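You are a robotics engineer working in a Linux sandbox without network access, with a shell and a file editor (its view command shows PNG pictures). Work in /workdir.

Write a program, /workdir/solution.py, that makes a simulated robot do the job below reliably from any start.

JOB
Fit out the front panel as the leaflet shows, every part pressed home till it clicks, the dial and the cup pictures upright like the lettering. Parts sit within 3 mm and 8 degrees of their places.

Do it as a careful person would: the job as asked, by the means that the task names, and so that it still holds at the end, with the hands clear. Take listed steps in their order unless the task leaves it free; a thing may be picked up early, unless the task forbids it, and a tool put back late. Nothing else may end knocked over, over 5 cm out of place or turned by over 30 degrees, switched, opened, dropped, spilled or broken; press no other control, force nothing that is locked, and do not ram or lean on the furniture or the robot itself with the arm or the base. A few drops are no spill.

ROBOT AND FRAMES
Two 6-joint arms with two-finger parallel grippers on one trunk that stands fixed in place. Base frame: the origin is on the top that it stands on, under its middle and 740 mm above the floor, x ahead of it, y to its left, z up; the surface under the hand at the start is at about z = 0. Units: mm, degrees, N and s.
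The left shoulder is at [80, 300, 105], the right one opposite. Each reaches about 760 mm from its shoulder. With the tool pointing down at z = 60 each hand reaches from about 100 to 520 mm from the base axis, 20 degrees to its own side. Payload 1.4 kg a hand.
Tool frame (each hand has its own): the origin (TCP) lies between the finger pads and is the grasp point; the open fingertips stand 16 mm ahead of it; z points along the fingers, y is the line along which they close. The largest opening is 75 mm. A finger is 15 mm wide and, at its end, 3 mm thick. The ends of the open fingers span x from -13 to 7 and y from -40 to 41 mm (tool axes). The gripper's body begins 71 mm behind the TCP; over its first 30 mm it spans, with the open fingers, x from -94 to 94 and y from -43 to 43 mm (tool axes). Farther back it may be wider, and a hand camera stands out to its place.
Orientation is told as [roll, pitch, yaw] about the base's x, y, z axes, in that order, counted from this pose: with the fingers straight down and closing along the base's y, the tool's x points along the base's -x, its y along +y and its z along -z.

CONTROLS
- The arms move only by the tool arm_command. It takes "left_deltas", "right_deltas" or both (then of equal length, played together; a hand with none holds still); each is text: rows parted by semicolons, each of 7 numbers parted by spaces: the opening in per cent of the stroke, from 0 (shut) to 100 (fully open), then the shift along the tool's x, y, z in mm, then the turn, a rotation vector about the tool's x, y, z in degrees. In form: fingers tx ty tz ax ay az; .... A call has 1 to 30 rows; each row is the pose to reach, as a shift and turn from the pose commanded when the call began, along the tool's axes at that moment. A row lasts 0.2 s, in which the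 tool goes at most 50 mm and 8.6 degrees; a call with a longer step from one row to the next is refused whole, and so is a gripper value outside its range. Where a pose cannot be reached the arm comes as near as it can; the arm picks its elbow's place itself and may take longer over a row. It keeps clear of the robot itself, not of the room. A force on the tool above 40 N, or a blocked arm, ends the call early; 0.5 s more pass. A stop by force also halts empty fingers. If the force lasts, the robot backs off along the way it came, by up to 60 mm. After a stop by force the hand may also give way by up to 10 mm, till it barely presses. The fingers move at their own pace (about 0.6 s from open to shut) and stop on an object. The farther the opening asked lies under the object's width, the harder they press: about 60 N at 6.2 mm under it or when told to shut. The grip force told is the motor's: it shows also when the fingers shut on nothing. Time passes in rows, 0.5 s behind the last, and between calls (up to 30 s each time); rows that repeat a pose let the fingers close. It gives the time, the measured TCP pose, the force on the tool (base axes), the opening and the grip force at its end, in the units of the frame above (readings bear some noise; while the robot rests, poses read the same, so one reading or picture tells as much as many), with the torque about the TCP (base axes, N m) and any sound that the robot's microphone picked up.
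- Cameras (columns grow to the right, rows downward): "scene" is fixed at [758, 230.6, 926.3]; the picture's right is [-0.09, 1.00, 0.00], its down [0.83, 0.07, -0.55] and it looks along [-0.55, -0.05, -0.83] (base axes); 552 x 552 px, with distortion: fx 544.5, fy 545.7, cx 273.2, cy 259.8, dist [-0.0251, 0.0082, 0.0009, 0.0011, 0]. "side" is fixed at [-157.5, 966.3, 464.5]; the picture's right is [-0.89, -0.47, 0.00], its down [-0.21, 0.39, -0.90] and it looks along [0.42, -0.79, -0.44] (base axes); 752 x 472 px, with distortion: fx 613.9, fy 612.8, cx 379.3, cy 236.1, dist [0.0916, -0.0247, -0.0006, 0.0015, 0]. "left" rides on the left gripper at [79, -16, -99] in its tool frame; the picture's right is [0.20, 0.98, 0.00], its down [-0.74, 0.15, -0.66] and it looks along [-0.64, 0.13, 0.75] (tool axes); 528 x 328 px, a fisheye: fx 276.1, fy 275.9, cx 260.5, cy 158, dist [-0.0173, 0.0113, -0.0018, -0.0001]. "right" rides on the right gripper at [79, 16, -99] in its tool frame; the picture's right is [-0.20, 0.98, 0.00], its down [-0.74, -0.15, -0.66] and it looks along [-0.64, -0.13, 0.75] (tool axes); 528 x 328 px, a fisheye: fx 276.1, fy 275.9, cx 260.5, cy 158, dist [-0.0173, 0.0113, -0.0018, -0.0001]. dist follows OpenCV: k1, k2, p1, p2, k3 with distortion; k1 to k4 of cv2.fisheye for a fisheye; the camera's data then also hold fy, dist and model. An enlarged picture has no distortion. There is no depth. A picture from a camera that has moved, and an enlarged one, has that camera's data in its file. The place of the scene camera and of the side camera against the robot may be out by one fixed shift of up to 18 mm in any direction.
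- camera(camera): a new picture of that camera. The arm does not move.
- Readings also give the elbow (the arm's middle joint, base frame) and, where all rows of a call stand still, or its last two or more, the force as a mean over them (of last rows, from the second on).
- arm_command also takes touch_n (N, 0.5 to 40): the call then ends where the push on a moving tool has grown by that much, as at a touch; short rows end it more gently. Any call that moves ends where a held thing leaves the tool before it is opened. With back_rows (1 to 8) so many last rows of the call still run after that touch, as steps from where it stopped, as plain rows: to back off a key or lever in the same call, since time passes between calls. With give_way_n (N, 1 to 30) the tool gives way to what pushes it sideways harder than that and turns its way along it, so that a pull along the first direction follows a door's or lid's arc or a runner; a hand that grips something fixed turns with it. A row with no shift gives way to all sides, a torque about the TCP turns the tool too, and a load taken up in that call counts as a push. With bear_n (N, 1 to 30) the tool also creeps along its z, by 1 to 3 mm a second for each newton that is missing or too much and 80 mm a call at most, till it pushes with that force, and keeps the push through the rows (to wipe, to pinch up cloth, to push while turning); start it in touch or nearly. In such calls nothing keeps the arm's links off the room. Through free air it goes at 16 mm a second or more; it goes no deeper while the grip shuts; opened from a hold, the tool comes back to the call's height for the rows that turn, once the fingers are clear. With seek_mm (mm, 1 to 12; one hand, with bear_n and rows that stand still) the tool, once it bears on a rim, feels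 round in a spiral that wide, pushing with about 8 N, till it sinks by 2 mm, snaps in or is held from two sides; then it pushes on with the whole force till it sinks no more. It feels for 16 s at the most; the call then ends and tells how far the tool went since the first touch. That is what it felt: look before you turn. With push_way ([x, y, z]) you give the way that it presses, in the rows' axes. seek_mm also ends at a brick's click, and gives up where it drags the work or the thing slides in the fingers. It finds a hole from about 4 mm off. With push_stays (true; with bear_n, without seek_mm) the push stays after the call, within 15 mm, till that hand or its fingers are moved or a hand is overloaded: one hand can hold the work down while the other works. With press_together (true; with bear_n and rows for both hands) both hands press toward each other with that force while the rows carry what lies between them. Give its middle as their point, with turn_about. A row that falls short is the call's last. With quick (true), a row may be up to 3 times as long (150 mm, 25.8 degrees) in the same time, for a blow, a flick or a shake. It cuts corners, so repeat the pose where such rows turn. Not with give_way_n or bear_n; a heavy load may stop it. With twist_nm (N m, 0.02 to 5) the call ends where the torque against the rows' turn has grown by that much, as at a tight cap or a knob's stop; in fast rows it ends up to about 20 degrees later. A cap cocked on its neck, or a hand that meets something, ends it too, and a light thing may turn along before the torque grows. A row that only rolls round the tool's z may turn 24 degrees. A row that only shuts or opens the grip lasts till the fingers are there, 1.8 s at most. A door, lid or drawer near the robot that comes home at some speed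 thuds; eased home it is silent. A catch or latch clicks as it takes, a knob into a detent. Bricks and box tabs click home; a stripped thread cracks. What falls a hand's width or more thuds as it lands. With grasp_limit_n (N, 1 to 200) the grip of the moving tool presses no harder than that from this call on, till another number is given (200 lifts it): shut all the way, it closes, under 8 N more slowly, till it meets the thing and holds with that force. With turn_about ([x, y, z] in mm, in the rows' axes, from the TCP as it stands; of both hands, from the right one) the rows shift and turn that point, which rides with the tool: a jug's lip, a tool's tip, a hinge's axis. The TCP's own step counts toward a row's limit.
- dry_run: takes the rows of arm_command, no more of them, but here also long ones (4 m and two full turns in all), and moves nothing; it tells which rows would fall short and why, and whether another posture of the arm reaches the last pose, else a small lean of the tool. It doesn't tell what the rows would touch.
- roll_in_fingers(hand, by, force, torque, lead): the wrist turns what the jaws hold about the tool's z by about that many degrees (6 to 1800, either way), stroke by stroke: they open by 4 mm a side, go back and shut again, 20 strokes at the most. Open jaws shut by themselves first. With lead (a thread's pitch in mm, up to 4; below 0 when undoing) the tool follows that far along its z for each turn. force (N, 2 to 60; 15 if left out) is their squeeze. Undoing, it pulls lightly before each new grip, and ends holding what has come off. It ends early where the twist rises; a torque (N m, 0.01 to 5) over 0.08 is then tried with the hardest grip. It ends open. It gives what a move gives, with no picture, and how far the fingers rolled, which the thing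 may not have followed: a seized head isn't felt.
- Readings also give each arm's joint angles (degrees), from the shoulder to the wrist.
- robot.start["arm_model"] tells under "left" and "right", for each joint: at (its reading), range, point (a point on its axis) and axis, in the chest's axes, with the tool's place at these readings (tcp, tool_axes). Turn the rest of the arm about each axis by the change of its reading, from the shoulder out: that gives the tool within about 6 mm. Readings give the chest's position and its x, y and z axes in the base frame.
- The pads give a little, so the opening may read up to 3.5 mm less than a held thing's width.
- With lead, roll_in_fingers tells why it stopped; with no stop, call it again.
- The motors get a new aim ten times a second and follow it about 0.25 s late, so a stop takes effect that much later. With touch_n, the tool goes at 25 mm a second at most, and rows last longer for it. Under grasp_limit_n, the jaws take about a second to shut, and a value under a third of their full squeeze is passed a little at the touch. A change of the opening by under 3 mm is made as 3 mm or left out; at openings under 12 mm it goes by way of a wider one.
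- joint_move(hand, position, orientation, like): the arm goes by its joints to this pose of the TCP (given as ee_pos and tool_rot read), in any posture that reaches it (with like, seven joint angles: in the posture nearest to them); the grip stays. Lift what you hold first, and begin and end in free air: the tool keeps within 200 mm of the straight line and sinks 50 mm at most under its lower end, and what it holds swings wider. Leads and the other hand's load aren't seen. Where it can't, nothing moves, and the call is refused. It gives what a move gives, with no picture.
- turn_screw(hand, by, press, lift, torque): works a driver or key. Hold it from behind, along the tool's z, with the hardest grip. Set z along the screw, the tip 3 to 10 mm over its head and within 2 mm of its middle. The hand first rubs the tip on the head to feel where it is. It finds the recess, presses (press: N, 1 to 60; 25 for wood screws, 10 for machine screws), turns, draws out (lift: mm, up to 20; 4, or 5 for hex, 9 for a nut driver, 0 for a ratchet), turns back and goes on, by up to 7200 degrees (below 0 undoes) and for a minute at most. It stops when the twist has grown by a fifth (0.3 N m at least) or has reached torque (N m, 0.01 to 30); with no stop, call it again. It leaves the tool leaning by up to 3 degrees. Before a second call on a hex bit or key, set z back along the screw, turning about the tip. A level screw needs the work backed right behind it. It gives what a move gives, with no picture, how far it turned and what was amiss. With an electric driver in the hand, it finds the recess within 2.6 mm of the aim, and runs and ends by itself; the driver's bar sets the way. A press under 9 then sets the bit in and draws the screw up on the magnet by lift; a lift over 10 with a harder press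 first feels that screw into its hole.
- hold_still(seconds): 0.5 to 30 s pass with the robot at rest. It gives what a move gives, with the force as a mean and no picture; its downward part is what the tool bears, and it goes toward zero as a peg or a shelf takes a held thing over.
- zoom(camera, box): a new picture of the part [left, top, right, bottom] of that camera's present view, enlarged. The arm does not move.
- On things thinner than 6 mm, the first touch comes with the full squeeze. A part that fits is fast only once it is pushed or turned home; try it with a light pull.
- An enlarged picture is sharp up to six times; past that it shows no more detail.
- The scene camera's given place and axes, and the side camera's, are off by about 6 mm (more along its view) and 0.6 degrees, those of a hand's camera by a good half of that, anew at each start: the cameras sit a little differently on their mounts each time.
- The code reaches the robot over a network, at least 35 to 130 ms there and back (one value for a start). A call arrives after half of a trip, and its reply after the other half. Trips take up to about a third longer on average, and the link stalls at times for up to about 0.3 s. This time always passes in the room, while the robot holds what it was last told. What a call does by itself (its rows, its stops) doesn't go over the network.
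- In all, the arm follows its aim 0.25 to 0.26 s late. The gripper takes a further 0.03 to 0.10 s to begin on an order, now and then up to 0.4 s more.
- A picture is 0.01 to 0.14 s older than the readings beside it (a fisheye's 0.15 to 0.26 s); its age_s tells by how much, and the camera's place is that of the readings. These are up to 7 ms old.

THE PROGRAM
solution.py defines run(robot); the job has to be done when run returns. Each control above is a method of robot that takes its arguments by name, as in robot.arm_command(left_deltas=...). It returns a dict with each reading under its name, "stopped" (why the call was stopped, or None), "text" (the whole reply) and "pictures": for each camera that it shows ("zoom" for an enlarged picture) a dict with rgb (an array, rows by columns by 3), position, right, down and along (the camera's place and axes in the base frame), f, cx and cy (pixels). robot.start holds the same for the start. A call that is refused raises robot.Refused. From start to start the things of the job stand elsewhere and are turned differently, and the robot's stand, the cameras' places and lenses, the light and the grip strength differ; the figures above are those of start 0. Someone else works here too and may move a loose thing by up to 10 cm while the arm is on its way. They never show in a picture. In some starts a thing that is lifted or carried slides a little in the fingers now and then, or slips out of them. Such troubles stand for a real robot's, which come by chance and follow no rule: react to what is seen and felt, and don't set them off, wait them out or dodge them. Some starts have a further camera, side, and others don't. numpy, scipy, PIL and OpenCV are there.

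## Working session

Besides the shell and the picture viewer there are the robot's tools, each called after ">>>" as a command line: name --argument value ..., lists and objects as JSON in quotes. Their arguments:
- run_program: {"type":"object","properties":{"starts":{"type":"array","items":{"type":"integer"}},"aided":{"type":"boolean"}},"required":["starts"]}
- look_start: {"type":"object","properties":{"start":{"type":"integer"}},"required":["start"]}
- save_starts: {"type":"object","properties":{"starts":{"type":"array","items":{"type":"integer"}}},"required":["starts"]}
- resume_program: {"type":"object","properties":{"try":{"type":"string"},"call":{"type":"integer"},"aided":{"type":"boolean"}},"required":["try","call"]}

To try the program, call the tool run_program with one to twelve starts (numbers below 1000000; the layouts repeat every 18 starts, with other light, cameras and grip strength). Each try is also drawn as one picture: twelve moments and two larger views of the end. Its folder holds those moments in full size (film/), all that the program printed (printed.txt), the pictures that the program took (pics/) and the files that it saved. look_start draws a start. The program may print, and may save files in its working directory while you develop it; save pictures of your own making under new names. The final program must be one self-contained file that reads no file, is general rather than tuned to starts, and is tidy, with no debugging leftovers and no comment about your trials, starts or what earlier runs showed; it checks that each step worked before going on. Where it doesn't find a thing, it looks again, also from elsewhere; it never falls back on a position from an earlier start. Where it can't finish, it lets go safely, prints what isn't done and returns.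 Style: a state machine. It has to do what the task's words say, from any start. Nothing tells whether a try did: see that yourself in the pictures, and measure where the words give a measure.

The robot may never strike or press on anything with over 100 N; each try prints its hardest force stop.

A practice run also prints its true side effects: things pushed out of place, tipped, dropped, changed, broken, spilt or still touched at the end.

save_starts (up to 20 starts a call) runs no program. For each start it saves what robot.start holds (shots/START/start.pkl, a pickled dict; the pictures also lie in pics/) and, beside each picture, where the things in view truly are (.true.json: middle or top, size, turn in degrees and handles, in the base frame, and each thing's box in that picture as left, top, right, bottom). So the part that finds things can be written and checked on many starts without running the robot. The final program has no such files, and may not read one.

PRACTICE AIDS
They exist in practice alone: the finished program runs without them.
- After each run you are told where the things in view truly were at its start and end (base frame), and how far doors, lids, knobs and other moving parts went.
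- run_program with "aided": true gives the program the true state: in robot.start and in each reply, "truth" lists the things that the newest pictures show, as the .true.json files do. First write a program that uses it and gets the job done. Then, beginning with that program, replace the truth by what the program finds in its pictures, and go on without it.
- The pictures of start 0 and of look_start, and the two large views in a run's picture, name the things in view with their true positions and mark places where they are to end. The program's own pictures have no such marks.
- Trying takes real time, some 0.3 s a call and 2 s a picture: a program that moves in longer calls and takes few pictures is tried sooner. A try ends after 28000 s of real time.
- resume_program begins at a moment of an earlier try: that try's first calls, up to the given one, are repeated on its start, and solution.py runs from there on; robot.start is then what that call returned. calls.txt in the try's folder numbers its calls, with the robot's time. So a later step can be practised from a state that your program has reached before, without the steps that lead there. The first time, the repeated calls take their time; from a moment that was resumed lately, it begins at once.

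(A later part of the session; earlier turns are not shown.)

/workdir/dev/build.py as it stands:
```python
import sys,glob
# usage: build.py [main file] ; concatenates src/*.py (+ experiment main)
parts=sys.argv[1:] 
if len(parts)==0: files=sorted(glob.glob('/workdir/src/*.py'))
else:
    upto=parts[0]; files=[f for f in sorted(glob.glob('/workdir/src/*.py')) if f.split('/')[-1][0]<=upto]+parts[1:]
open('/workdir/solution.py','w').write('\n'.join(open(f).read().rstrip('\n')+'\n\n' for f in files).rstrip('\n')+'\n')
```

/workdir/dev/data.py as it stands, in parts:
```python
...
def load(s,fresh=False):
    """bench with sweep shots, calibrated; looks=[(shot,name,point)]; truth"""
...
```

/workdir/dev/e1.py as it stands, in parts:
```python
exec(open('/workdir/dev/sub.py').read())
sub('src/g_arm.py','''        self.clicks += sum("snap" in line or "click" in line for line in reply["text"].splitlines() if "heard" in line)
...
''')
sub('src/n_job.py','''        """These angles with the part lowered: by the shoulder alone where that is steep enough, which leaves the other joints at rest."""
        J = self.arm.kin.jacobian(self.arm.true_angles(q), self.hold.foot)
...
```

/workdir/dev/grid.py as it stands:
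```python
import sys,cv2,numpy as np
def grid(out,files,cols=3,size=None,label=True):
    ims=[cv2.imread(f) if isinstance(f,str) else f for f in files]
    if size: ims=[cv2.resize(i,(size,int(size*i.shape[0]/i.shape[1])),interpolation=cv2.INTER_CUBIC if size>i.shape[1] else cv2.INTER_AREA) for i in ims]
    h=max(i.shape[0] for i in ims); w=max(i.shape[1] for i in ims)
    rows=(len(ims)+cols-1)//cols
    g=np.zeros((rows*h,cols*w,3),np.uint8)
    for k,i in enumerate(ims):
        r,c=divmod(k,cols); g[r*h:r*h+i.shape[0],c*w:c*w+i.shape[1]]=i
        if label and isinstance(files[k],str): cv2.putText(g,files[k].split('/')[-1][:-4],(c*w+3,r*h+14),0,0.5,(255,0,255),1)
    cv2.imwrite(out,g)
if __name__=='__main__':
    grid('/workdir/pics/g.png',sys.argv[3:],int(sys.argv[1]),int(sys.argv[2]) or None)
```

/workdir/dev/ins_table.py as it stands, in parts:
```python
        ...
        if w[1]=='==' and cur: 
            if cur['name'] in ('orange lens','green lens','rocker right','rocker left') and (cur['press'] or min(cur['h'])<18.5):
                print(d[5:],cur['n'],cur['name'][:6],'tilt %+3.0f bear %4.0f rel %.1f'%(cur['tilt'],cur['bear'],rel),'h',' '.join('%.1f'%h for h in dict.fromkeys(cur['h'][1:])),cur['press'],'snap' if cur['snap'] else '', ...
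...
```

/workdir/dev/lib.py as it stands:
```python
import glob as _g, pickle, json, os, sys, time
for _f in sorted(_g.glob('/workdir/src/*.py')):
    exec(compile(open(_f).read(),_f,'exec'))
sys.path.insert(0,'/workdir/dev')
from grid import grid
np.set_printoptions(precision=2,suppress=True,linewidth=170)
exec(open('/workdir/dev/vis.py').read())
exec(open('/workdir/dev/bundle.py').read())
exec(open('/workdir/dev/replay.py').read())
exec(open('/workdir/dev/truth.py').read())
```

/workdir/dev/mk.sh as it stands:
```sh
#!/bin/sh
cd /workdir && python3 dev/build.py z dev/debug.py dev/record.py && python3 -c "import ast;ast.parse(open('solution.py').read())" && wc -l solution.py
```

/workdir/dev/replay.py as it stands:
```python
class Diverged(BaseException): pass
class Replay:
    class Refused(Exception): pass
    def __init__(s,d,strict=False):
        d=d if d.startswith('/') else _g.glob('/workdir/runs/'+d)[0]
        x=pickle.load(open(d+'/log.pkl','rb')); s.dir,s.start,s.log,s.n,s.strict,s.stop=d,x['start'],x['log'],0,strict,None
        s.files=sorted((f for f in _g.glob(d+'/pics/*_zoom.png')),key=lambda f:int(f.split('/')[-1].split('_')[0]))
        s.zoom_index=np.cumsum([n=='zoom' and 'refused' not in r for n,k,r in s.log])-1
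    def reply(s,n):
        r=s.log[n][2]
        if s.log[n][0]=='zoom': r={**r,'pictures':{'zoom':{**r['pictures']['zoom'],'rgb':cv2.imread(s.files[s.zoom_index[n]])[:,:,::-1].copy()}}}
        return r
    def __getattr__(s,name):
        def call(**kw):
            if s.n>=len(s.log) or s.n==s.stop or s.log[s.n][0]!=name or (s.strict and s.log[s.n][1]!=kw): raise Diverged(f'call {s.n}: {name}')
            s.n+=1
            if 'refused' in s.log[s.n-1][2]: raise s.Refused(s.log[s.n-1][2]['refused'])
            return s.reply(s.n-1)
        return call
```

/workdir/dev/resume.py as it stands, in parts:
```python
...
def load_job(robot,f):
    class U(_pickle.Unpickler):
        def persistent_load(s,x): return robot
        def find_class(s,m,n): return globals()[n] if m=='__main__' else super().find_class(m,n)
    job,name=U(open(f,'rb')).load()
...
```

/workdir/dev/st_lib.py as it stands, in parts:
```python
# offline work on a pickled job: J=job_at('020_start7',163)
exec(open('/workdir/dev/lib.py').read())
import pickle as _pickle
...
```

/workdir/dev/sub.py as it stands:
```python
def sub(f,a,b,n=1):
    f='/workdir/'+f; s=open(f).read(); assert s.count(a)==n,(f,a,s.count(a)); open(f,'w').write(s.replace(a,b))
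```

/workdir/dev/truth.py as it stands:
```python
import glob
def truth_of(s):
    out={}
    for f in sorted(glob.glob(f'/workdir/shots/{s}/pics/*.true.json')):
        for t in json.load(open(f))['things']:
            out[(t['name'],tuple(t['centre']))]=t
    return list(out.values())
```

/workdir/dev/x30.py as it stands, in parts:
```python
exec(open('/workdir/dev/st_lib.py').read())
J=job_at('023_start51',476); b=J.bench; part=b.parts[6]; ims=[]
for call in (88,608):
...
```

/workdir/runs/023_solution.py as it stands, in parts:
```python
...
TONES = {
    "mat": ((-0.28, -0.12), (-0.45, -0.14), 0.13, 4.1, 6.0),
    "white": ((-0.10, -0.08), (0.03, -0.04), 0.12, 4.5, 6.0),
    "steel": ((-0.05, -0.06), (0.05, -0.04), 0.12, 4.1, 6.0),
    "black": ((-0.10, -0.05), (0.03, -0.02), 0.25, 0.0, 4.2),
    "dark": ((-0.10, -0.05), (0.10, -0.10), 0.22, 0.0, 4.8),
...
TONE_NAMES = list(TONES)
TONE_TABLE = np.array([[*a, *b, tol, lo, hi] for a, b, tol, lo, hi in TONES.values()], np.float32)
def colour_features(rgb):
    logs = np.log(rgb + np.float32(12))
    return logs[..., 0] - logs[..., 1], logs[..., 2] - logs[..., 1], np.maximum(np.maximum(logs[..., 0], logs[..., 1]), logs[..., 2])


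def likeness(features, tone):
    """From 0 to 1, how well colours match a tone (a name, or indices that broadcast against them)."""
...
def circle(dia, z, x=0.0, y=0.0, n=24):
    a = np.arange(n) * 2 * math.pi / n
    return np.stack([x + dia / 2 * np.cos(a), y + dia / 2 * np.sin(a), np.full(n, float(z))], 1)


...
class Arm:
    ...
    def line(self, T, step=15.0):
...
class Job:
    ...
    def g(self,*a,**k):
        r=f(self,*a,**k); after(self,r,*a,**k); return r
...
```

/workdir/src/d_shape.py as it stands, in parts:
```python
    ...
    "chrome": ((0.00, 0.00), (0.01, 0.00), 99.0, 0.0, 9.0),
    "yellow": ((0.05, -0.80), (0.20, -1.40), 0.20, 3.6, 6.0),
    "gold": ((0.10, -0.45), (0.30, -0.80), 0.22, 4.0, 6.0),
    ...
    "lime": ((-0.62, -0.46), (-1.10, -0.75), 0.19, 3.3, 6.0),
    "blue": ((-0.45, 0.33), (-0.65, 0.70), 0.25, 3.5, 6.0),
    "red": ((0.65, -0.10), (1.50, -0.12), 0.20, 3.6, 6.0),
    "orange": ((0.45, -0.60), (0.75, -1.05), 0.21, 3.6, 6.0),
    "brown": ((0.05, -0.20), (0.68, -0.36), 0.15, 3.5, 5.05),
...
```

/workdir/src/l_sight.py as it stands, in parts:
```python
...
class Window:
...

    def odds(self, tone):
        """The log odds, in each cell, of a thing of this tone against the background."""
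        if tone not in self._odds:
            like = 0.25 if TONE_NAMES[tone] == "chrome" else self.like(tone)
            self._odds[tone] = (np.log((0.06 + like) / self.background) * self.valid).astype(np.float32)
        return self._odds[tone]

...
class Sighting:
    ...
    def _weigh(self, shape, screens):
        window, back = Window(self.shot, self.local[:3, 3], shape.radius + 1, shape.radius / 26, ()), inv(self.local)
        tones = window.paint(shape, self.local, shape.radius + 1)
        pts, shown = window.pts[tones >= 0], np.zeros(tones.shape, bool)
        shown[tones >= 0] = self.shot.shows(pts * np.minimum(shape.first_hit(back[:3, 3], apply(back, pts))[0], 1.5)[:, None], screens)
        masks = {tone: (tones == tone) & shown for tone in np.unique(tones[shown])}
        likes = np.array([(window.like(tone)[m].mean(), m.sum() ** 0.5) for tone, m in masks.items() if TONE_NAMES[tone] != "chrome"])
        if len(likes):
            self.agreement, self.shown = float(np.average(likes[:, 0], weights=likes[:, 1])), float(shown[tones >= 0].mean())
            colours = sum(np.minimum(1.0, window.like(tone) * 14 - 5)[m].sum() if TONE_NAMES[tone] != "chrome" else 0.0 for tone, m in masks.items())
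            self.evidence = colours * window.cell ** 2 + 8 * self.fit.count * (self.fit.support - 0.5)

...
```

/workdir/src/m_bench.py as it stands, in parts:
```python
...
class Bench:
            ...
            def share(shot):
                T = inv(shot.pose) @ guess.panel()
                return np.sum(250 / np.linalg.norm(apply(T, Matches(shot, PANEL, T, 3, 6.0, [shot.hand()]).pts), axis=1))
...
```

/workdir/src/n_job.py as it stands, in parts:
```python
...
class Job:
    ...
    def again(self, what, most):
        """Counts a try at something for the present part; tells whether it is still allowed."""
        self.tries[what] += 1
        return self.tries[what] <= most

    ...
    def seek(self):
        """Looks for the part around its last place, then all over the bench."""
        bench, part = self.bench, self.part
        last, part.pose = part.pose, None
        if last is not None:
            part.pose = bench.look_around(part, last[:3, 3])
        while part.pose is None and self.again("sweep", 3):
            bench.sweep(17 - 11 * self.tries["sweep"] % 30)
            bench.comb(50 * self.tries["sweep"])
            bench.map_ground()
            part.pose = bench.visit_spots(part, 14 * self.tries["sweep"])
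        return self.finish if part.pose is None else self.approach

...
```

View /workdir/pics/g.png

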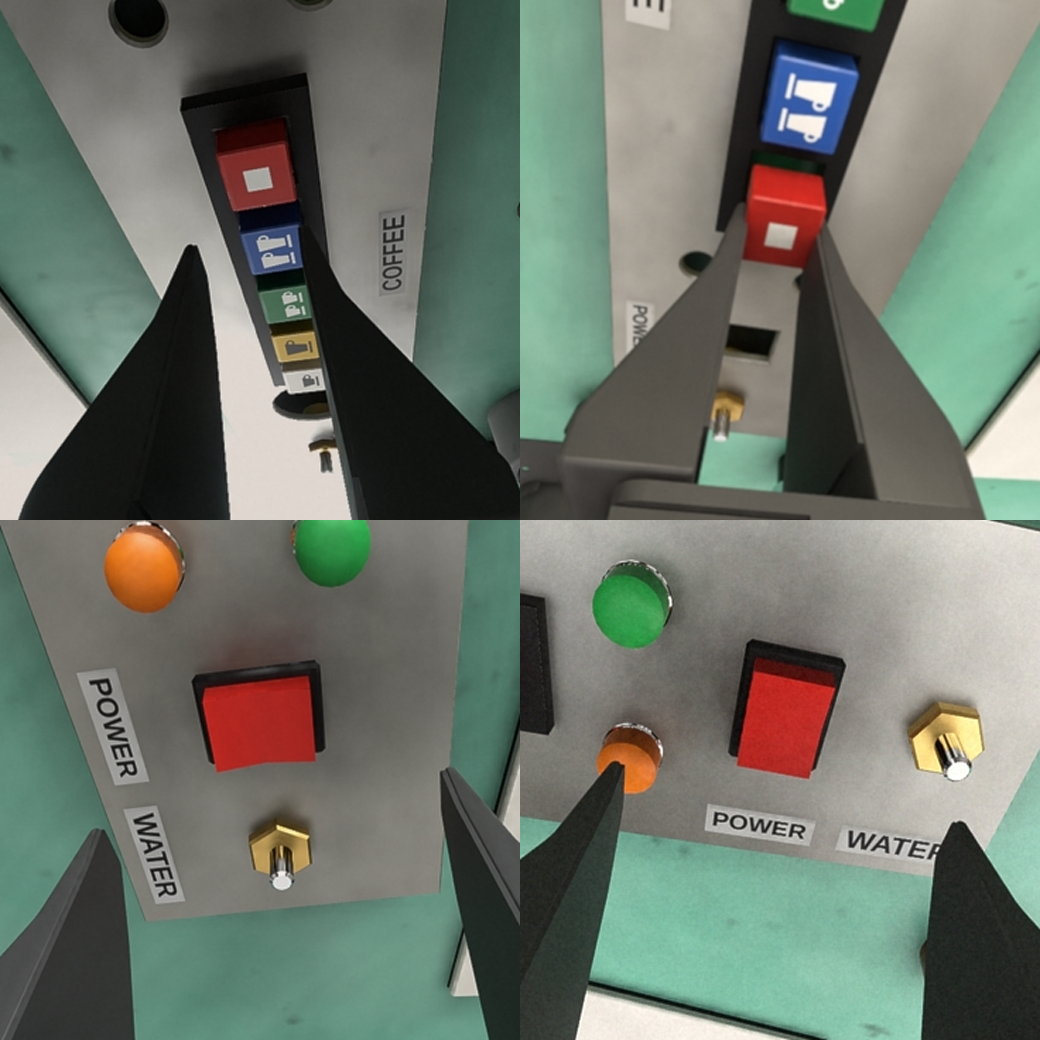

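```bash
cd /workdir; for i in $(seq 56); do pgrep -f collect.py >/dev/null || break; sleep 10; done; grep -c start cache/collect.log
```

```text
18
```

```bash
cd /workdir; for i in $(seq 56); do pgrep -f collect.py >/dev/null || break; sleep 10; done; grep -c start cache/collect.log; cat > dev/ev_tones.py <<'E'
exec(open('/workdir/dev/lib.py').read())
def load_all():
    R=[]
    for f in sorted(_g.glob('/workdir/cache/sights_*.pkl')):
        L=pickle.load(open(f,'rb')); run=f.split('sights_')[1][:-4]
        for k,s in enumerate(L):
            if s['kind']=='again': continue
            s['run']=run; s['true']=s['kind']!='sight' and s['a']>0.3
            if s['kind']=='sight':
                s['true']=any(o['kind']=='again' and o['name'].split()[-1]==s['name'].split()[-1] and (o['name']==s['name'] or 'knob' in o['name']) and np.linalg.norm((o['pose']-s['pose'])[:3,3])<7 for o in L)
                if run=='023_start51' and s['name']=='orange lens': s['true']=np.linalg.norm(s['pose'][:3,3]-(337.5,-322,16))<4
            s['merit']=s['support']*s['count']/(s['count']+30); R.append(s)
    return R
if __name__=='__main__':
    R=load_all(); print(len(R)); ims=[]
    for tone in ('orange','lime','green','blue','yellow','red','brown','black','white'):
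        t=TONE_NAMES.index(tone); F=[]; per=[]
        for s in R:
            m=cv2.erode((s['tones']==t).astype(np.uint8),np.ones((3,3)))>0
            if s['true'] and s['support']>.55 and m.sum()>30:
                f=np.array(colour_features(s['rgb'][m].astype(np.float32))); F.append(f[:,np.random.default_rng(0).integers(0,m.sum(),150)]); per.append(likeness(f,tone).mean())
        F=np.hstack(F); im=np.full((300,300,3),255,np.uint8); P=lambda u,v:(int(150+u*80),int(100-v*80))
        H=np.histogram2d(100-F[1]*80,150+F[0]*80,300,[[0,300],[0,300]])[0]; im[:]=(255-np.minimum(255,np.sqrt(H/H.max())*900))[...,None]
        for n,(a,b,tol,lo,hi) in TONES.items():
            if n in('chrome','ink','dark','steel'): continue
            cv2.line(im,P(*a),P(*b),(0,0,255) if n==tone else (0,160,0),1)
            if n==tone: cv2.circle(im,P(*a),int(tol*80),(0,0,255)); cv2.circle(im,P(*b),int(tol*80),(0,0,255))
        cv2.putText(im,tone,(3,15),0,.5,(255,0,0)); ims.append(im); print(tone,len(per),np.percentile(per,[0,2,10,50]),'light',np.percentile(F[2],[1,10,50,90,99]))
    cv2.imwrite('/workdir/pics/g.png',np.vstack([np.hstack(ims[k:k+3]) for k in (0,3,6)]))
E
python3 dev/ev_tones.py
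```

```text
22
2414
orange 396 [0.19 0.57 0.8  0.92] light [3.95 4.5  5.2  5.44 5.59]
lime 179 [0.57 0.77 0.94 0.99] light [3.38 3.99 4.86 5.15 5.47]
green 160 [0.45 0.51 0.76 0.95] light [3.61 4.02 4.5  4.88 5.18]
blue 146 [0.65 0.67 0.84 0.94] light [3.83 4.29 4.88 5.17 5.4 ]
yellow 135 [0.66 0.69 0.83 0.98] light [4.06 4.45 4.98 5.38 5.53]
red 381 [0.46 0.72 0.83 0.99] light [4.   4.37 4.99 5.27 5.45]
brown 217 [0.39 0.57 0.69 0.84] light [3.53 4.03 4.43 4.84 5.34]
black 415 [0.27 0.55 0.81 0.99] light [2.88 3.15 3.55 3.94 4.47]
white 762 [0.02 0.58 0.78 0.98] light [4.26 4.71 5.14 5.45 5.58]
```

View /workdir/pics/g.png

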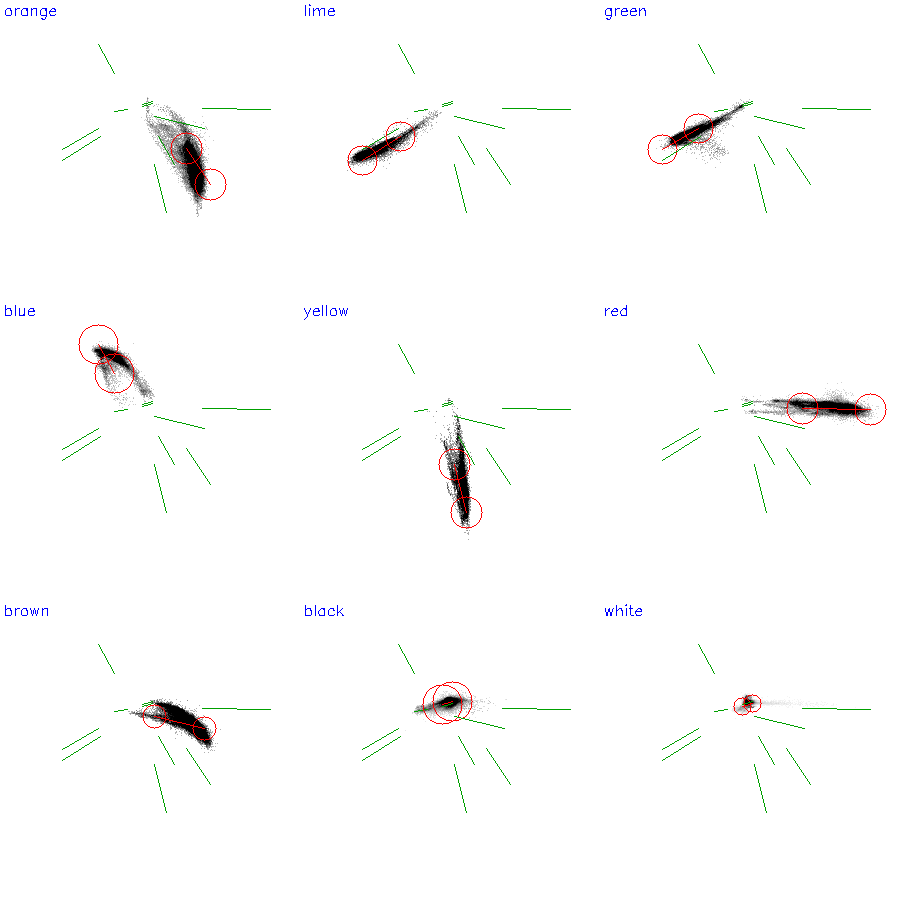

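```bash
cd /workdir; cat > dev/x31.py <<'E'
__name__='x'
exec(open('/workdir/dev/ev_tones.py').read())
R=load_all()
def settone(n,a,b,tol): TONE_TABLE[TONE_NAMES.index(n),:5]=[*a,*b,tol]
def agree(s,drop):
    f=colour_features(s['rgb'].astype(np.float32)); out=[]
    for t in np.unique(s['tones'][s['tones']>=0]):
        if TONE_NAMES[t]=='chrome': continue
        m=s['tones']==t; l=likeness(f,t)[m]
        if drop:
            pale=s['rgb'].astype(np.float32).sum(2)[m]; l=l[pale<=np.quantile(pale,1-drop)]
        out.append((l.mean(),m.sum()**.5))
    out=np.array(out); return np.average(out[:,0],weights=out[:,1]) if len(out) else 0
def report(label,drop):
    print(label)
    for group in ('yellow cap','green cap','blue cap','red cap','orange lens','green lens','rocker','knob','gauge'):
        X=[(s['merit']*agree(s,drop),s) for s in R if group in s['name'] and s['kind']=='sight' and s['shown']>.35]
        T=sorted((x for x in X if x[1]['true']),key=lambda x:x[0]); F=sorted((x for x in X if not x[1]['true']),key=lambda x:-x[0])
        print(f'  {group:12} true',*[f"{q:.2f}" for q,s in T[:5]],'| false',*[f"{q:.2f}"+(f"({s['run'][:3]}_{s['run'][9:]}:{s['call']})" if q>.27 and label=='new' else '') for q,s in F[:7]])
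report('old',0)
settone('orange',(0.38,-0.55),(0.62,-1.10),0.22); settone('yellow',(0.06,-0.72),(0.2,-1.4),0.2); settone('blue',(-0.33,0.38),(-0.63,0.68),0.24); settone('red',(0.55,-0.08),(1.45,-0.12),0.2)
report('new',0); report('drop',0.3)
E
python3 dev/x31.py
```

```text
old
  yellow cap   true 0.45 0.46 0.48 0.48 0.50 | false 0.53 0.13
  green cap    true 0.41 0.41 0.48 0.51 0.51 | false 0.52 0.45 0.00
  blue cap     true 0.40 0.43 0.44 0.51 0.51 | false 0.41 0.38 0.28 0.28 0.27 0.25 0.24
  red cap      true 0.33 0.42 0.50 0.55 0.56 | false 0.64 0.63 0.62 0.62 0.56 0.53 0.49
  orange lens  true 0.23 0.28 0.28 0.28 0.29 | false 0.62 0.57 0.55 0.50 0.45 0.23 0.10
  green lens   true 0.39 0.52 0.53 0.57 0.57 | false 0.69 0.64 0.16 0.15 0.12 0.12 0.12
  rocker       true 0.49 0.50 0.50 0.53 0.55 | false 0.63 0.18 0.14 0.12 0.12 0.12 0.09
  knob         true 0.26 0.31 0.33 0.36 0.37 | false 0.57 0.54 0.47 0.44 0.40 0.39 0.36
  gauge        true 0.59 0.59 0.61 0.61 0.62 | false 0.36 0.33 0.33 0.33 0.33 0.32 0.29
new
  yellow cap   true 0.45 0.48 0.49 0.49 0.52 | false 0.55(022_25:102) 0.14
  green cap    true 0.41 0.41 0.48 0.51 0.51 | false 0.52(023_43:100) 0.45(022_25:100) 0.00
  blue cap     true 0.46 0.49 0.49 0.50 0.52 | false 0.49(020_9:114) 0.43(020_9:308) 0.34(020_9:304) 0.33(020_9:306) 0.32(020_9:303) 0.29(020_9:301) 0.28(020_9:310)
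  red cap      true 0.35 0.45 0.52 0.57 0.58 | false 0.66(020_9:112) 0.64(020_9:359) 0.64(020_9:349) 0.64(020_9:103) 0.59(020_9:105) 0.54(020_9:107) 0.50(020_9:361)
  orange lens  true 0.27 0.31 0.31 0.32 0.32 | false 0.70(022_28:92) 0.60(022_30:587) 0.59(022_30:591) 0.52(022_28:345) 0.51(022_28:341) 0.25 0.10
  green lens   true 0.39 0.52 0.53 0.57 0.57 | false 0.69(023_51:86) 0.64(021_33:90) 0.16 0.15 0.12 0.12 0.12
  rocker       true 0.49 0.51 0.52 0.55 0.55 | false 0.64(023_51:82) 0.18 0.14 0.13 0.13 0.12 0.10
  knob         true 0.26 0.31 0.33 0.36 0.37 | false 0.57(020_1:77) 0.54(023_51:76) 0.47(023_51:78) 0.44(020_1:79) 0.40(021_22:89) 0.39(022_26:603) 0.36(022_26:607)
  gauge        true 0.59 0.59 0.61 0.61 0.62 | false 0.36(023_44:111) 0.33(023_44:105) 0.33(023_34:94) 0.33(020_1:89) 0.33(023_44:103) 0.32(023_44:95) 0.29(021_20:94)
drop
  yellow cap   true 0.47 0.47 0.49 0.52 0.56 | false 0.57 0.19
  green cap    true 0.41 0.48 0.54 0.56 0.57 | false 0.59 0.52 0.00
  blue cap     true 0.46 0.48 0.50 0.51 0.51 | false 0.50 0.45 0.33 0.32 0.31 0.28 0.28
  red cap      true 0.36 0.42 0.50 0.56 0.57 | false 0.65 0.64 0.63 0.62 0.58 0.54 0.52
  orange lens  true 0.38 0.38 0.42 0.42 0.43 | false 0.73 0.62 0.60 0.57 0.54 0.35 0.14
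  green lens   true 0.43 0.52 0.54 0.58 0.59 | false 0.70 0.65 0.22 0.21 0.18 0.18 0.16
  rocker       true 0.52 0.54 0.55 0.56 0.56 | false 0.72 0.20 0.17 0.15 0.15 0.12 0.11
  knob         true 0.29 0.35 0.35 0.38 0.39 | false 0.61 0.56 0.56 0.51 0.42 0.41 0.38
  gauge        true 0.58 0.60 0.60 0.61 0.62 | false 0.35 0.33 0.33 0.33 0.32 0.31 0.29
```

```bash
cd /workdir; python3 - <<'E'
exec(open('dev/sub.py').read())
f='src/d_shape.py'
sub(f,'"yellow": ((0.05, -0.80), (0.20, -1.40), 0.20','"yellow": ((0.06, -0.72), (0.20, -1.40), 0.20')
sub(f,'"blue": ((-0.45, 0.33), (-0.65, 0.70), 0.25','"blue": ((-0.33, 0.38), (-0.63, 0.68), 0.24')
sub(f,'"red": ((0.65, -0.10), (1.50, -0.12), 0.20','"red": ((0.58, -0.08), (1.45, -0.12), 0.20')
sub(f,'"orange": ((0.45, -0.60), (0.75, -1.05), 0.21','"orange": ((0.40, -0.57), (0.62, -1.10), 0.22')
f='src/l_sight.py'
sub(f,'''    def odds(self, tone):''','''    def share(self, tone, mask):
        """How much of these cells has a tone; the brightest of them, which may show glare, needn't."""
        like, light = self.like(tone)[mask], self.rgb[mask].sum(1)
        return max(like.mean(), like[light <= np.quantile(light, 0.7)].mean())

    def odds(self, tone):''')
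sub(f,'(window.like(tone)[m].mean(), m.sum() ** 0.5)','(window.share(tone, m), m.sum() ** 0.5)')
f='src/n_job.py'
sub(f,'''        """Looks for the part around its last place, then all over the bench."""''','''        """Looks for the part around its last place, then all over the bench, asking a little less of a sighting each time."""''')
sub(f,'''self.again("sweep", 3):
''','''self.again("sweep", 5):
            part.least *= 0.95
''')
E
cat dev/ev_ground.py | head -30; cat dev/ev_sight.py >/dev/null; timeout 550 python3 dev/ev_sight.py
```

```text
exec(open('/workdir/dev/data.py').read())
def one(s):
    b,looks,truth=load(s); b.map_ground()
    im=show_ground(b.ground,[],b.leaflet,truth)
    P=lambda p:(int((800-p[1])/2),int((900-p[0])/2))
    for a in b.arms:
        for r in (330,450): cv2.circle(im,P(a.kin.base),r//2,(200,200,200),1)
    cv2.putText(im,str(s),(10,40),0,1.3,(255,255,255),3)
    cv2.imwrite(f'/workdir/pics/gr{s}.png',im)
    pickle.dump((b.ground,b.leaflet,b.calibration.place),open(f'/workdir/cache/ground{s}.pkl','wb'))
pmap(one,range(18))
ims=[cv2.resize(cv2.imread(f'/workdir/pics/gr{s}.png'),(400,300),interpolation=cv2.INTER_AREA) for s in range(18)]+[np.zeros((300,400,3),np.uint8)]*2
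cv2.imwrite('/workdir/pics/g.png',np.vstack([np.hstack(ims[4*k:4*k+4]) for k in range(5)]))
0 17 med d [-0.73  0.27 -0.47] mad [0.93 0.75 0.48] sup [0.76 0.91] agr [0.96 0.99] t 0.7
1 17 med d [-1.06  1.34 -0.77] mad [1.24 1.72 0.81] sup [0.42 0.83] agr [0.56 0.96] t 0.7
2 17 med d [-0.92  0.5  -0.36] mad [1.27 0.63 0.49] sup [0.72 0.83] agr [0.82 0.96] t 0.8
3 17 med d [-0.83  0.41 -0.42] mad [1.04 0.77 0.59] sup [0.72 0.84] agr [0.82 0.89] t 0.8
4 17 med d [-0.7   0.77 -0.4 ] mad [1.1  1.46 0.57] sup [0.75 0.83] agr [0.88 0.91] t 0.7
5 17 med d [-1.16 -0.78 -0.71] mad [1.36 0.92 1.2 ] sup [0.88 0.92] agr [0.82 0.95] t 2.1
6 17 med d [-0.83 -0.75  0.53] mad [1.19 1.27 0.62] sup [0.71 0.88] agr [0.93 0.97] t 0.4
7 17 med d [-0.66  0.09  0.62] mad [0.75 0.87 0.62] sup [0.74 0.84] agr [0.95 0.97] t 0.3
8 17 med d [-0.61 -0.51 -0.74] mad [0.61 1.12 0.99] sup [0.68 0.79] agr [0.93 0.97] t 0.8
9 33 med d [-1.65  0.41  0.44] mad [1.69 1.71 0.81] sup [0.63 0.76] agr [0.73 0.86] t 0.4
```

```bash
cd /workdir; dev/mk.sh && cp solution.py runs/024_solution.py
```

```text
2581 solution.py
```

>>> run_program --starts '[51,38,40,42,45,46]'

```text
start 51: the program ran to its end; ended at 1026 s after 577 calls; force stops 0; side effects: none; picture: runs/024_start51/film.png
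truly, at the start (base frame, mm): front panel middle [230.0, -231.0, 27.0], turned -93.0 degrees; white button cap middle [569.0, 36.0, 9.0], turned -17.0 degrees; yellow button cap middle [407.0, -200.0, 9.0], turned -153.0 degrees; green button cap middle [325.0, 187.0, 9.0], turned 131.0 degrees; blue button cap middle [423.0, -129.0, 17.0], turned -8.0 degrees; red button cap middle [196.0, 90.0, 9.0], turned 163.0 degrees; panel gauge middle [427.0, -485.0, 26.0], turned 69.0 degrees; green pilot lens middle [261.0, -505.0, 8.0], turned -160.0 degrees; orange pilot lens middle [338.0, -321.0, 16.0], turned 3.0 degrees; mains rocker middle [396.0, -58.0, 21.0], turned -165.0 degrees; walnut knob middle [97.0, 73.0, 14.0], turned -117.0 degrees; walnut knob middle [143.0, -545.0, 14.0], turned 135.0 degrees; kitting board middle [410.0, -385.0, 15.0], turned -68.0 degrees; leaflet middle [637.0, -240.0, 133.0], turned -88.0 degrees; kitting board middle [405.0, -45.0, 4.0], turned -90.0 degrees
truly, at the end (base frame, mm): front panel middle [230.0, -231.0, 27.0], turned -93.0 degrees; white button cap middle [234.0, -164.0, 43.0], turned -93.0 degrees; yellow button cap middle [232.0, -195.0, 43.0], turned -93.0 degrees; green button cap middle [230.0, -226.0, 43.0], turned -93.0 degrees; blue button cap middle [229.0, -257.0, 43.0], turned -93.0 degrees; red button cap middle [227.0, -288.0, 43.0], turned -92.0 degrees; panel gauge middle [237.0, -106.0, 28.0], turned -94.0 degrees; green pilot lens middle [246.0, -332.0, 31.0], turned -66.0 degrees; orange pilot lens middle [202.0, -330.0, 31.0], turned -97.0 degrees; mains rocker middle [222.0, -373.0, 31.0], turned -94.0 degrees; walnut knob middle [241.0, -42.0, 54.0], turned -67.0 degrees; walnut knob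 middle [219.0, -421.0, 54.0], turned 42.0 degrees; kitting board middle [410.0, -385.0, 15.0], turned -68.0 degrees
All parts are fitted.
calls 577 real 889 cpu 104 mem 435 began 49:43

start 38: the program ran to its end; ended at 1035 s after 579 calls; force stops 0; side effects: none; picture: runs/024_start38/film.png
truly, at the start (base frame, mm): front panel middle [255.0, 147.0, 27.0], turned -90.0 degrees; white button cap middle [126.0, 260.0, 9.0], turned -97.0 degrees; yellow button cap middle [273.0, 440.0, 9.0], turned -168.0 degrees; green button cap middle [488.0, 288.0, 9.0], turned 49.0 degrees; blue button cap middle [225.0, 446.0, 9.0], turned -123.0 degrees; red button cap middle [509.0, 431.0, 9.0], turned 56.0 degrees; panel gauge middle [169.0, -151.0, 18.0], turned -76.0 degrees; green pilot lens middle [353.0, -176.0, 8.0], turned -139.0 degrees; orange pilot lens middle [374.0, -253.0, 8.0], turned -144.0 degrees; mains rocker middle [474.0, -15.0, 13.0], turned -179.0 degrees; walnut knob middle [124.0, 468.0, 14.0], turned 25.0 degrees; walnut knob middle [213.0, -260.0, 14.0], turned 93.0 degrees; kitting board middle [405.0, 255.0, 4.0], turned -90.0 degrees; brass union nut middle [584.0, -397.0, 12.0], turned -91.0 degrees; brass union nut middle [584.0, -430.0, 12.0], turned -15.0 degrees; brass union nut middle [621.0, -397.0, 12.0], turned 162.0 degrees
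truly, at the end (base frame, mm): front panel middle [255.0, 147.0, 27.0], turned -90.0 degrees; white button cap middle [255.0, 214.0, 43.0], turned -91.0 degrees; yellow button cap middle [255.0, 183.0, 43.0], turned -90.0 degrees; green button cap middle [255.0, 152.0, 43.0], turned -91.0 degrees; blue button cap middle [255.0, 121.0, 43.0], turned -90.0 degrees; red button cap middle [255.0, 90.0, 43.0], turned -91.0 degrees; panel gauge middle [256.0, 272.0, 28.0], turned -89.0 degrees; green pilot lens middle [277.0, 47.0, 31.0], turned -63.0 degrees; orange pilot lens middle [233.0, 47.0, 31.0], turned 160.0 degrees; mains rocker middle [254.0, 5.0, 31.0], turned -91.0 degrees; walnut knob middle [256.0, 337.0, 54.0], turned -66.0 degrees; walnut knob middle [254.0, -43.0, 54.0], turned 117.0 degrees
All parts are fitted.
calls 579 real 901 cpu 98 mem 433 began 49:45

start 40: the program ran to its end; ended at 1015 s after 532 calls; force stops 0; side effects: none; picture: runs/024_start40/film.png
truly, at the start (base frame, mm): front panel middle [255.0, 90.0, 27.0], turned -90.0 degrees; white button cap middle [396.0, 234.0, 14.0], turned -62.0 degrees; yellow button cap middle [255.0, 379.0, 9.0], turned -78.0 degrees; green button cap middle [469.0, 127.0, 17.0], turned 58.0 degrees; blue button cap middle [286.0, 427.0, 9.0], turned -180.0 degrees; red button cap middle [345.0, 394.0, 9.0], turned 32.0 degrees; panel gauge middle [269.0, -198.0, 18.0], turned 59.0 degrees; green pilot lens middle [420.0, 180.0, 16.0], turned 69.0 degrees; orange pilot lens middle [372.0, -241.0, 8.0], turned 162.0 degrees; mains rocker middle [584.0, -156.0, 13.0], turned -12.0 degrees; walnut knob middle [207.0, 447.0, 14.0], turned -115.0 degrees; walnut knob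 middle [112.0, -92.0, 14.0], turned -11.0 degrees; kitting board middle [455.0, 231.0, 4.0], turned -90.0 degrees; brass union nut middle [584.0, -397.0, 12.0], turned -91.0 degrees; brass union nut middle [584.0, -430.0, 12.0], turned -15.0 degrees; kitting board middle [405.0, -55.0, 15.0], turned -90.0 degrees
truly, at the end (base frame, mm): front panel middle [255.0, 90.0, 27.0], turned -90.0 degrees; white button cap middle [255.0, 157.0, 43.0], turned -90.0 degrees; yellow button cap middle [255.0, 126.0, 43.0], turned -90.0 degrees; green button cap middle [255.0, 95.0, 43.0], turned -90.0 degrees; blue button cap middle [255.0, 64.0, 43.0], turned -89.0 degrees; red button cap middle [255.0, 33.0, 43.0], turned -90.0 degrees; panel gauge middle [255.0, 215.0, 28.0], turned -90.0 degrees; green pilot lens middle [278.0, -10.0, 31.0], turned 60.0 degrees; orange pilot lens middle [234.0, -10.0, 31.0], turned -177.0 degrees; mains rocker middle [256.0, -52.0, 31.0], turned -88.0 degrees; walnut knob middle [255.0, 280.0, 54.0], turned -172.0 degrees; walnut knob middle [256.0, -100.0, 54.0], turned -26.0 degrees
All parts are fitted.
calls 532 real 873 cpu 100 mem 422 began 49:45

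start 42: the program ran to its end; ended at 987 s after 553 calls; force stops 0; side effects: none; picture: runs/024_start42/film.png
truly, at the start (base frame, mm): front panel middle [220.0, 203.0, 27.0], turned -94.0 degrees; white button cap middle [383.0, 361.0, 17.0], turned -62.0 degrees; yellow button cap middle [337.0, 356.0, 13.0], turned -138.0 degrees; green button cap middle [371.0, 228.0, 17.0], turned 38.0 degrees; blue button cap middle [290.0, 547.0, 9.0], turned -140.0 degrees; red button cap middle [238.0, 508.0, 9.0], turned -21.0 degrees; panel gauge middle [314.0, -106.0, 18.0], turned 160.0 degrees; green pilot lens middle [439.0, -64.0, 16.0], turned 64.0 degrees; orange pilot lens middle [343.0, 447.0, 8.0], turned 122.0 degrees; mains rocker middle [400.0, 120.0, 21.0], turned 41.0 degrees; walnut knob middle [109.0, 515.0, 14.0], turned 70.0 degrees; walnut knob middle [106.0, 42.0, 14.0], turned 77.0 degrees; kitting board middle [391.0, 322.0, 4.0], turned -100.0 degrees; brass union nut middle [584.0, -297.0, 12.0], turned -91.0 degrees; brass union nut middle [584.0, -330.0, 12.0], turned -15.0 degrees; brass union nut middle [584.0, -363.0, 12.0], turned 131.0 degrees
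truly, at the end (base frame, mm): front panel middle [220.0, 203.0, 27.0], turned -94.0 degrees; white button cap middle [225.0, 270.0, 43.0], turned -95.0 degrees; yellow button cap middle [223.0, 239.0, 43.0], turned -95.0 degrees; green button cap middle [220.0, 208.0, 43.0], turned -95.0 degrees; blue button cap middle [218.0, 177.0, 43.0], turned -95.0 degrees; red button cap middle [215.0, 146.0, 43.0], turned -94.0 degrees; panel gauge middle [230.0, 327.0, 28.0], turned -95.0 degrees; green pilot lens middle [234.0, 101.0, 31.0], turned -48.0 degrees; orange pilot lens middle [190.0, 105.0, 31.0], turned -109.0 degrees; mains rocker middle [209.0, 61.0, 31.0], turned -94.0 degrees; walnut knob middle [235.0, 392.0, 54.0], turned -46.0 degrees; walnut knob middle [205.0, 13.0, 54.0], turned 45.0 degrees; cam ring middle [243.0, -853.0, 19.0], turned -55.0 degrees; kitting board middle [391.0, 322.0, 4.0], turned -100.0 degrees
All parts are fitted.
calls 553 real 871 cpu 104 mem 363 began 49:45

start 45: the program ran to its end; ended at 1525 s after 752 calls; force stops 0; side effects: none; picture: runs/024_start45/film.png
truly, at the start (base frame, mm): front panel middle [200.0, -54.0, 27.0], turned -96.0 degrees; white button cap middle [297.0, 221.0, 10.0], turned 114.0 degrees; yellow button cap middle [342.0, 15.0, 17.0], turned -122.0 degrees; green button cap middle [458.0, 250.0, 9.0], turned -145.0 degrees; blue button cap middle [396.0, 150.0, 17.0], turned 123.0 degrees; red button cap middle [438.0, 69.0, 11.0], turned 131.0 degrees; panel gauge middle [237.0, -404.0, 18.0], turned -152.0 degrees; green pilot lens middle [312.0, -110.0, 16.0], turned -41.0 degrees; orange pilot lens middle [419.0, 0.0, 15.0], turned -24.0 degrees; mains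 rocker middle [313.0, -44.0, 13.0], turned -89.0 degrees; walnut knob middle [171.0, 252.0, 14.0], turned 79.0 degrees; walnut knob middle [365.0, -402.0, 14.0], turned 96.0 degrees; kitting board middle [355.0, -205.0, 15.0], turned -90.0 degrees; kitting board middle [366.0, 120.0, 4.0], turned -88.0 degrees; leaflet middle [555.0, -109.0, 133.0], turned -92.0 degrees; brass union nut middle [534.0, -547.0, 12.0], turned -91.0 degrees
truly, at the end (base frame, mm): front panel middle [201.0, -55.0, 27.0], turned -95.0 degrees; white button cap middle [208.0, 11.0, 43.0], turned -97.0 degrees; yellow button cap middle [205.0, -20.0, 43.0], turned -96.0 degrees; green button cap middle [202.0, -50.0, 43.0], turned -96.0 degrees; blue button cap middle [199.0, -81.0, 43.0], turned -96.0 degrees; red button cap middle [196.0, -112.0, 43.0], turned -96.0 degrees; panel gauge middle [213.0, 69.0, 28.0], turned -96.0 degrees; green pilot lens middle [214.0, -157.0, 31.0], turned -15.0 degrees; orange pilot lens middle [170.0, -153.0, 31.0], turned 52.0 degrees; mains rocker middle [188.0, -197.0, 31.0], turned 85.0 degrees; walnut knob middle [220.0, 134.0, 54.0], turned -19.0 degrees; walnut knob middle [183.0, -245.0, 54.0], turned 67.0 degrees
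All parts are fitted.
calls 752 real 1290 cpu 163 mem 516 began 49:53

start 46: the program ran to its end; ended at 1322 s after 703 calls; force stops 0; side effects: none; picture: runs/024_start46/film.png
truly, at the start (base frame, mm): front panel middle [234.0, -10.0, 27.0], turned -88.0 degrees; white button cap middle [306.0, 236.0, 10.0], turned 107.0 degrees; yellow button cap middle [359.0, 61.0, 17.0], turned 74.0 degrees; green button cap middle [474.0, 58.0, 9.0], turned 125.0 degrees; blue button cap middle [116.0, 171.0, 9.0], turned -177.0 degrees; red button cap middle [220.0, 302.0, 9.0], turned -165.0 degrees; panel gauge middle [439.0, -203.0, 23.0], turned -136.0 degrees; green pilot lens middle [472.0, -1.0, 8.0], turned 124.0 degrees; orange pilot lens middle [442.0, -69.0, 8.0], turned 44.0 degrees; mains rocker middle [335.0, -312.0, 13.0], turned 97.0 degrees; walnut knob middle [409.0, 331.0, 14.0], turned 166.0 degrees; walnut knob middle [231.0, -309.0, 14.0], turned 90.0 degrees; kitting board middle [377.0, 147.0, 4.0], turned -88.0 degrees; kitting board middle [380.0, -126.0, 15.0], turned -90.0 degrees; leaflet middle [622.0, 85.0, 133.0], turned -90.0 degrees; brass union nut middle [584.0, -530.0, 12.0], turned -15.0 degrees
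truly, at the end (base frame, mm): front panel middle [233.0, -11.0, 27.0], turned -88.0 degrees; white button cap middle [231.0, 56.0, 43.0], turned -89.0 degrees; yellow button cap middle [232.0, 25.0, 43.0], turned -88.0 degrees; green button cap middle [233.0, -6.0, 43.0], turned -88.0 degrees; blue button cap middle [234.0, -37.0, 43.0], turned -87.0 degrees; red button cap middle [235.0, -68.0, 43.0], turned -88.0 degrees; panel gauge middle [229.0, 114.0, 28.0], turned -89.0 degrees; green pilot lens middle [258.0, -110.0, 31.0], turned -60.0 degrees; orange pilot lens middle [214.0, -111.0, 31.0], turned -118.0 degrees; mains rocker middle [238.0, -153.0, 31.0], turned -89.0 degrees; walnut knob middle [227.0, 179.0, 54.0], turned 69.0 degrees; walnut knob middle [239.0, -201.0, 54.0], turned 6.0 degrees
All parts are fitted.
calls 703 real 1181 cpu 175 mem 434 began 49:56
```

```bash
cd /workdir && cat > dev/odd <<'E'
#!/bin/sh
# odd NNN : the unusual stretches of a batch
for d in /workdir/runs/$1_start*; do r=$(basename $d); echo "== $r"; /workdir/dev/st $r | sed 's/appr gras carr look set_ seek /RG /g; s/appr gras carr alig inse chec pres \*snap chec $/okp/' | grep -v "\] \(RG \)*okp\?$" | grep -v "fini repo $" | grep -v "^surv take $" | grep -v '^$' | cut -c1-600; grep -h "leant\|heard: pop" $d/debug.txt | head -3; done
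E
chmod +x dev/odd; dev/odd 024
```

```text
== 024_start38
111 [white cap] appr gras !!Blocked(out of reach)@115 reco seek RG ok
386 [green lens] appr gras carr alig inse alig inse chec pres *snap chec 
== 024_start40
352 [green lens] appr okp
== 024_start42
== 024_start45
143 [white cap] appr seek appr gras carr look carr alig inse chec pres *snap chec 
232 [green cap] appr gras carr alig inse alig inse *snap chec 
327 [red cap] appr seek RG ok
573 [steam knob] seek ok
== 024_start46
122 [white cap] appr seek okp
494 [orange lens] appr appr seek ok
== 024_start51
```

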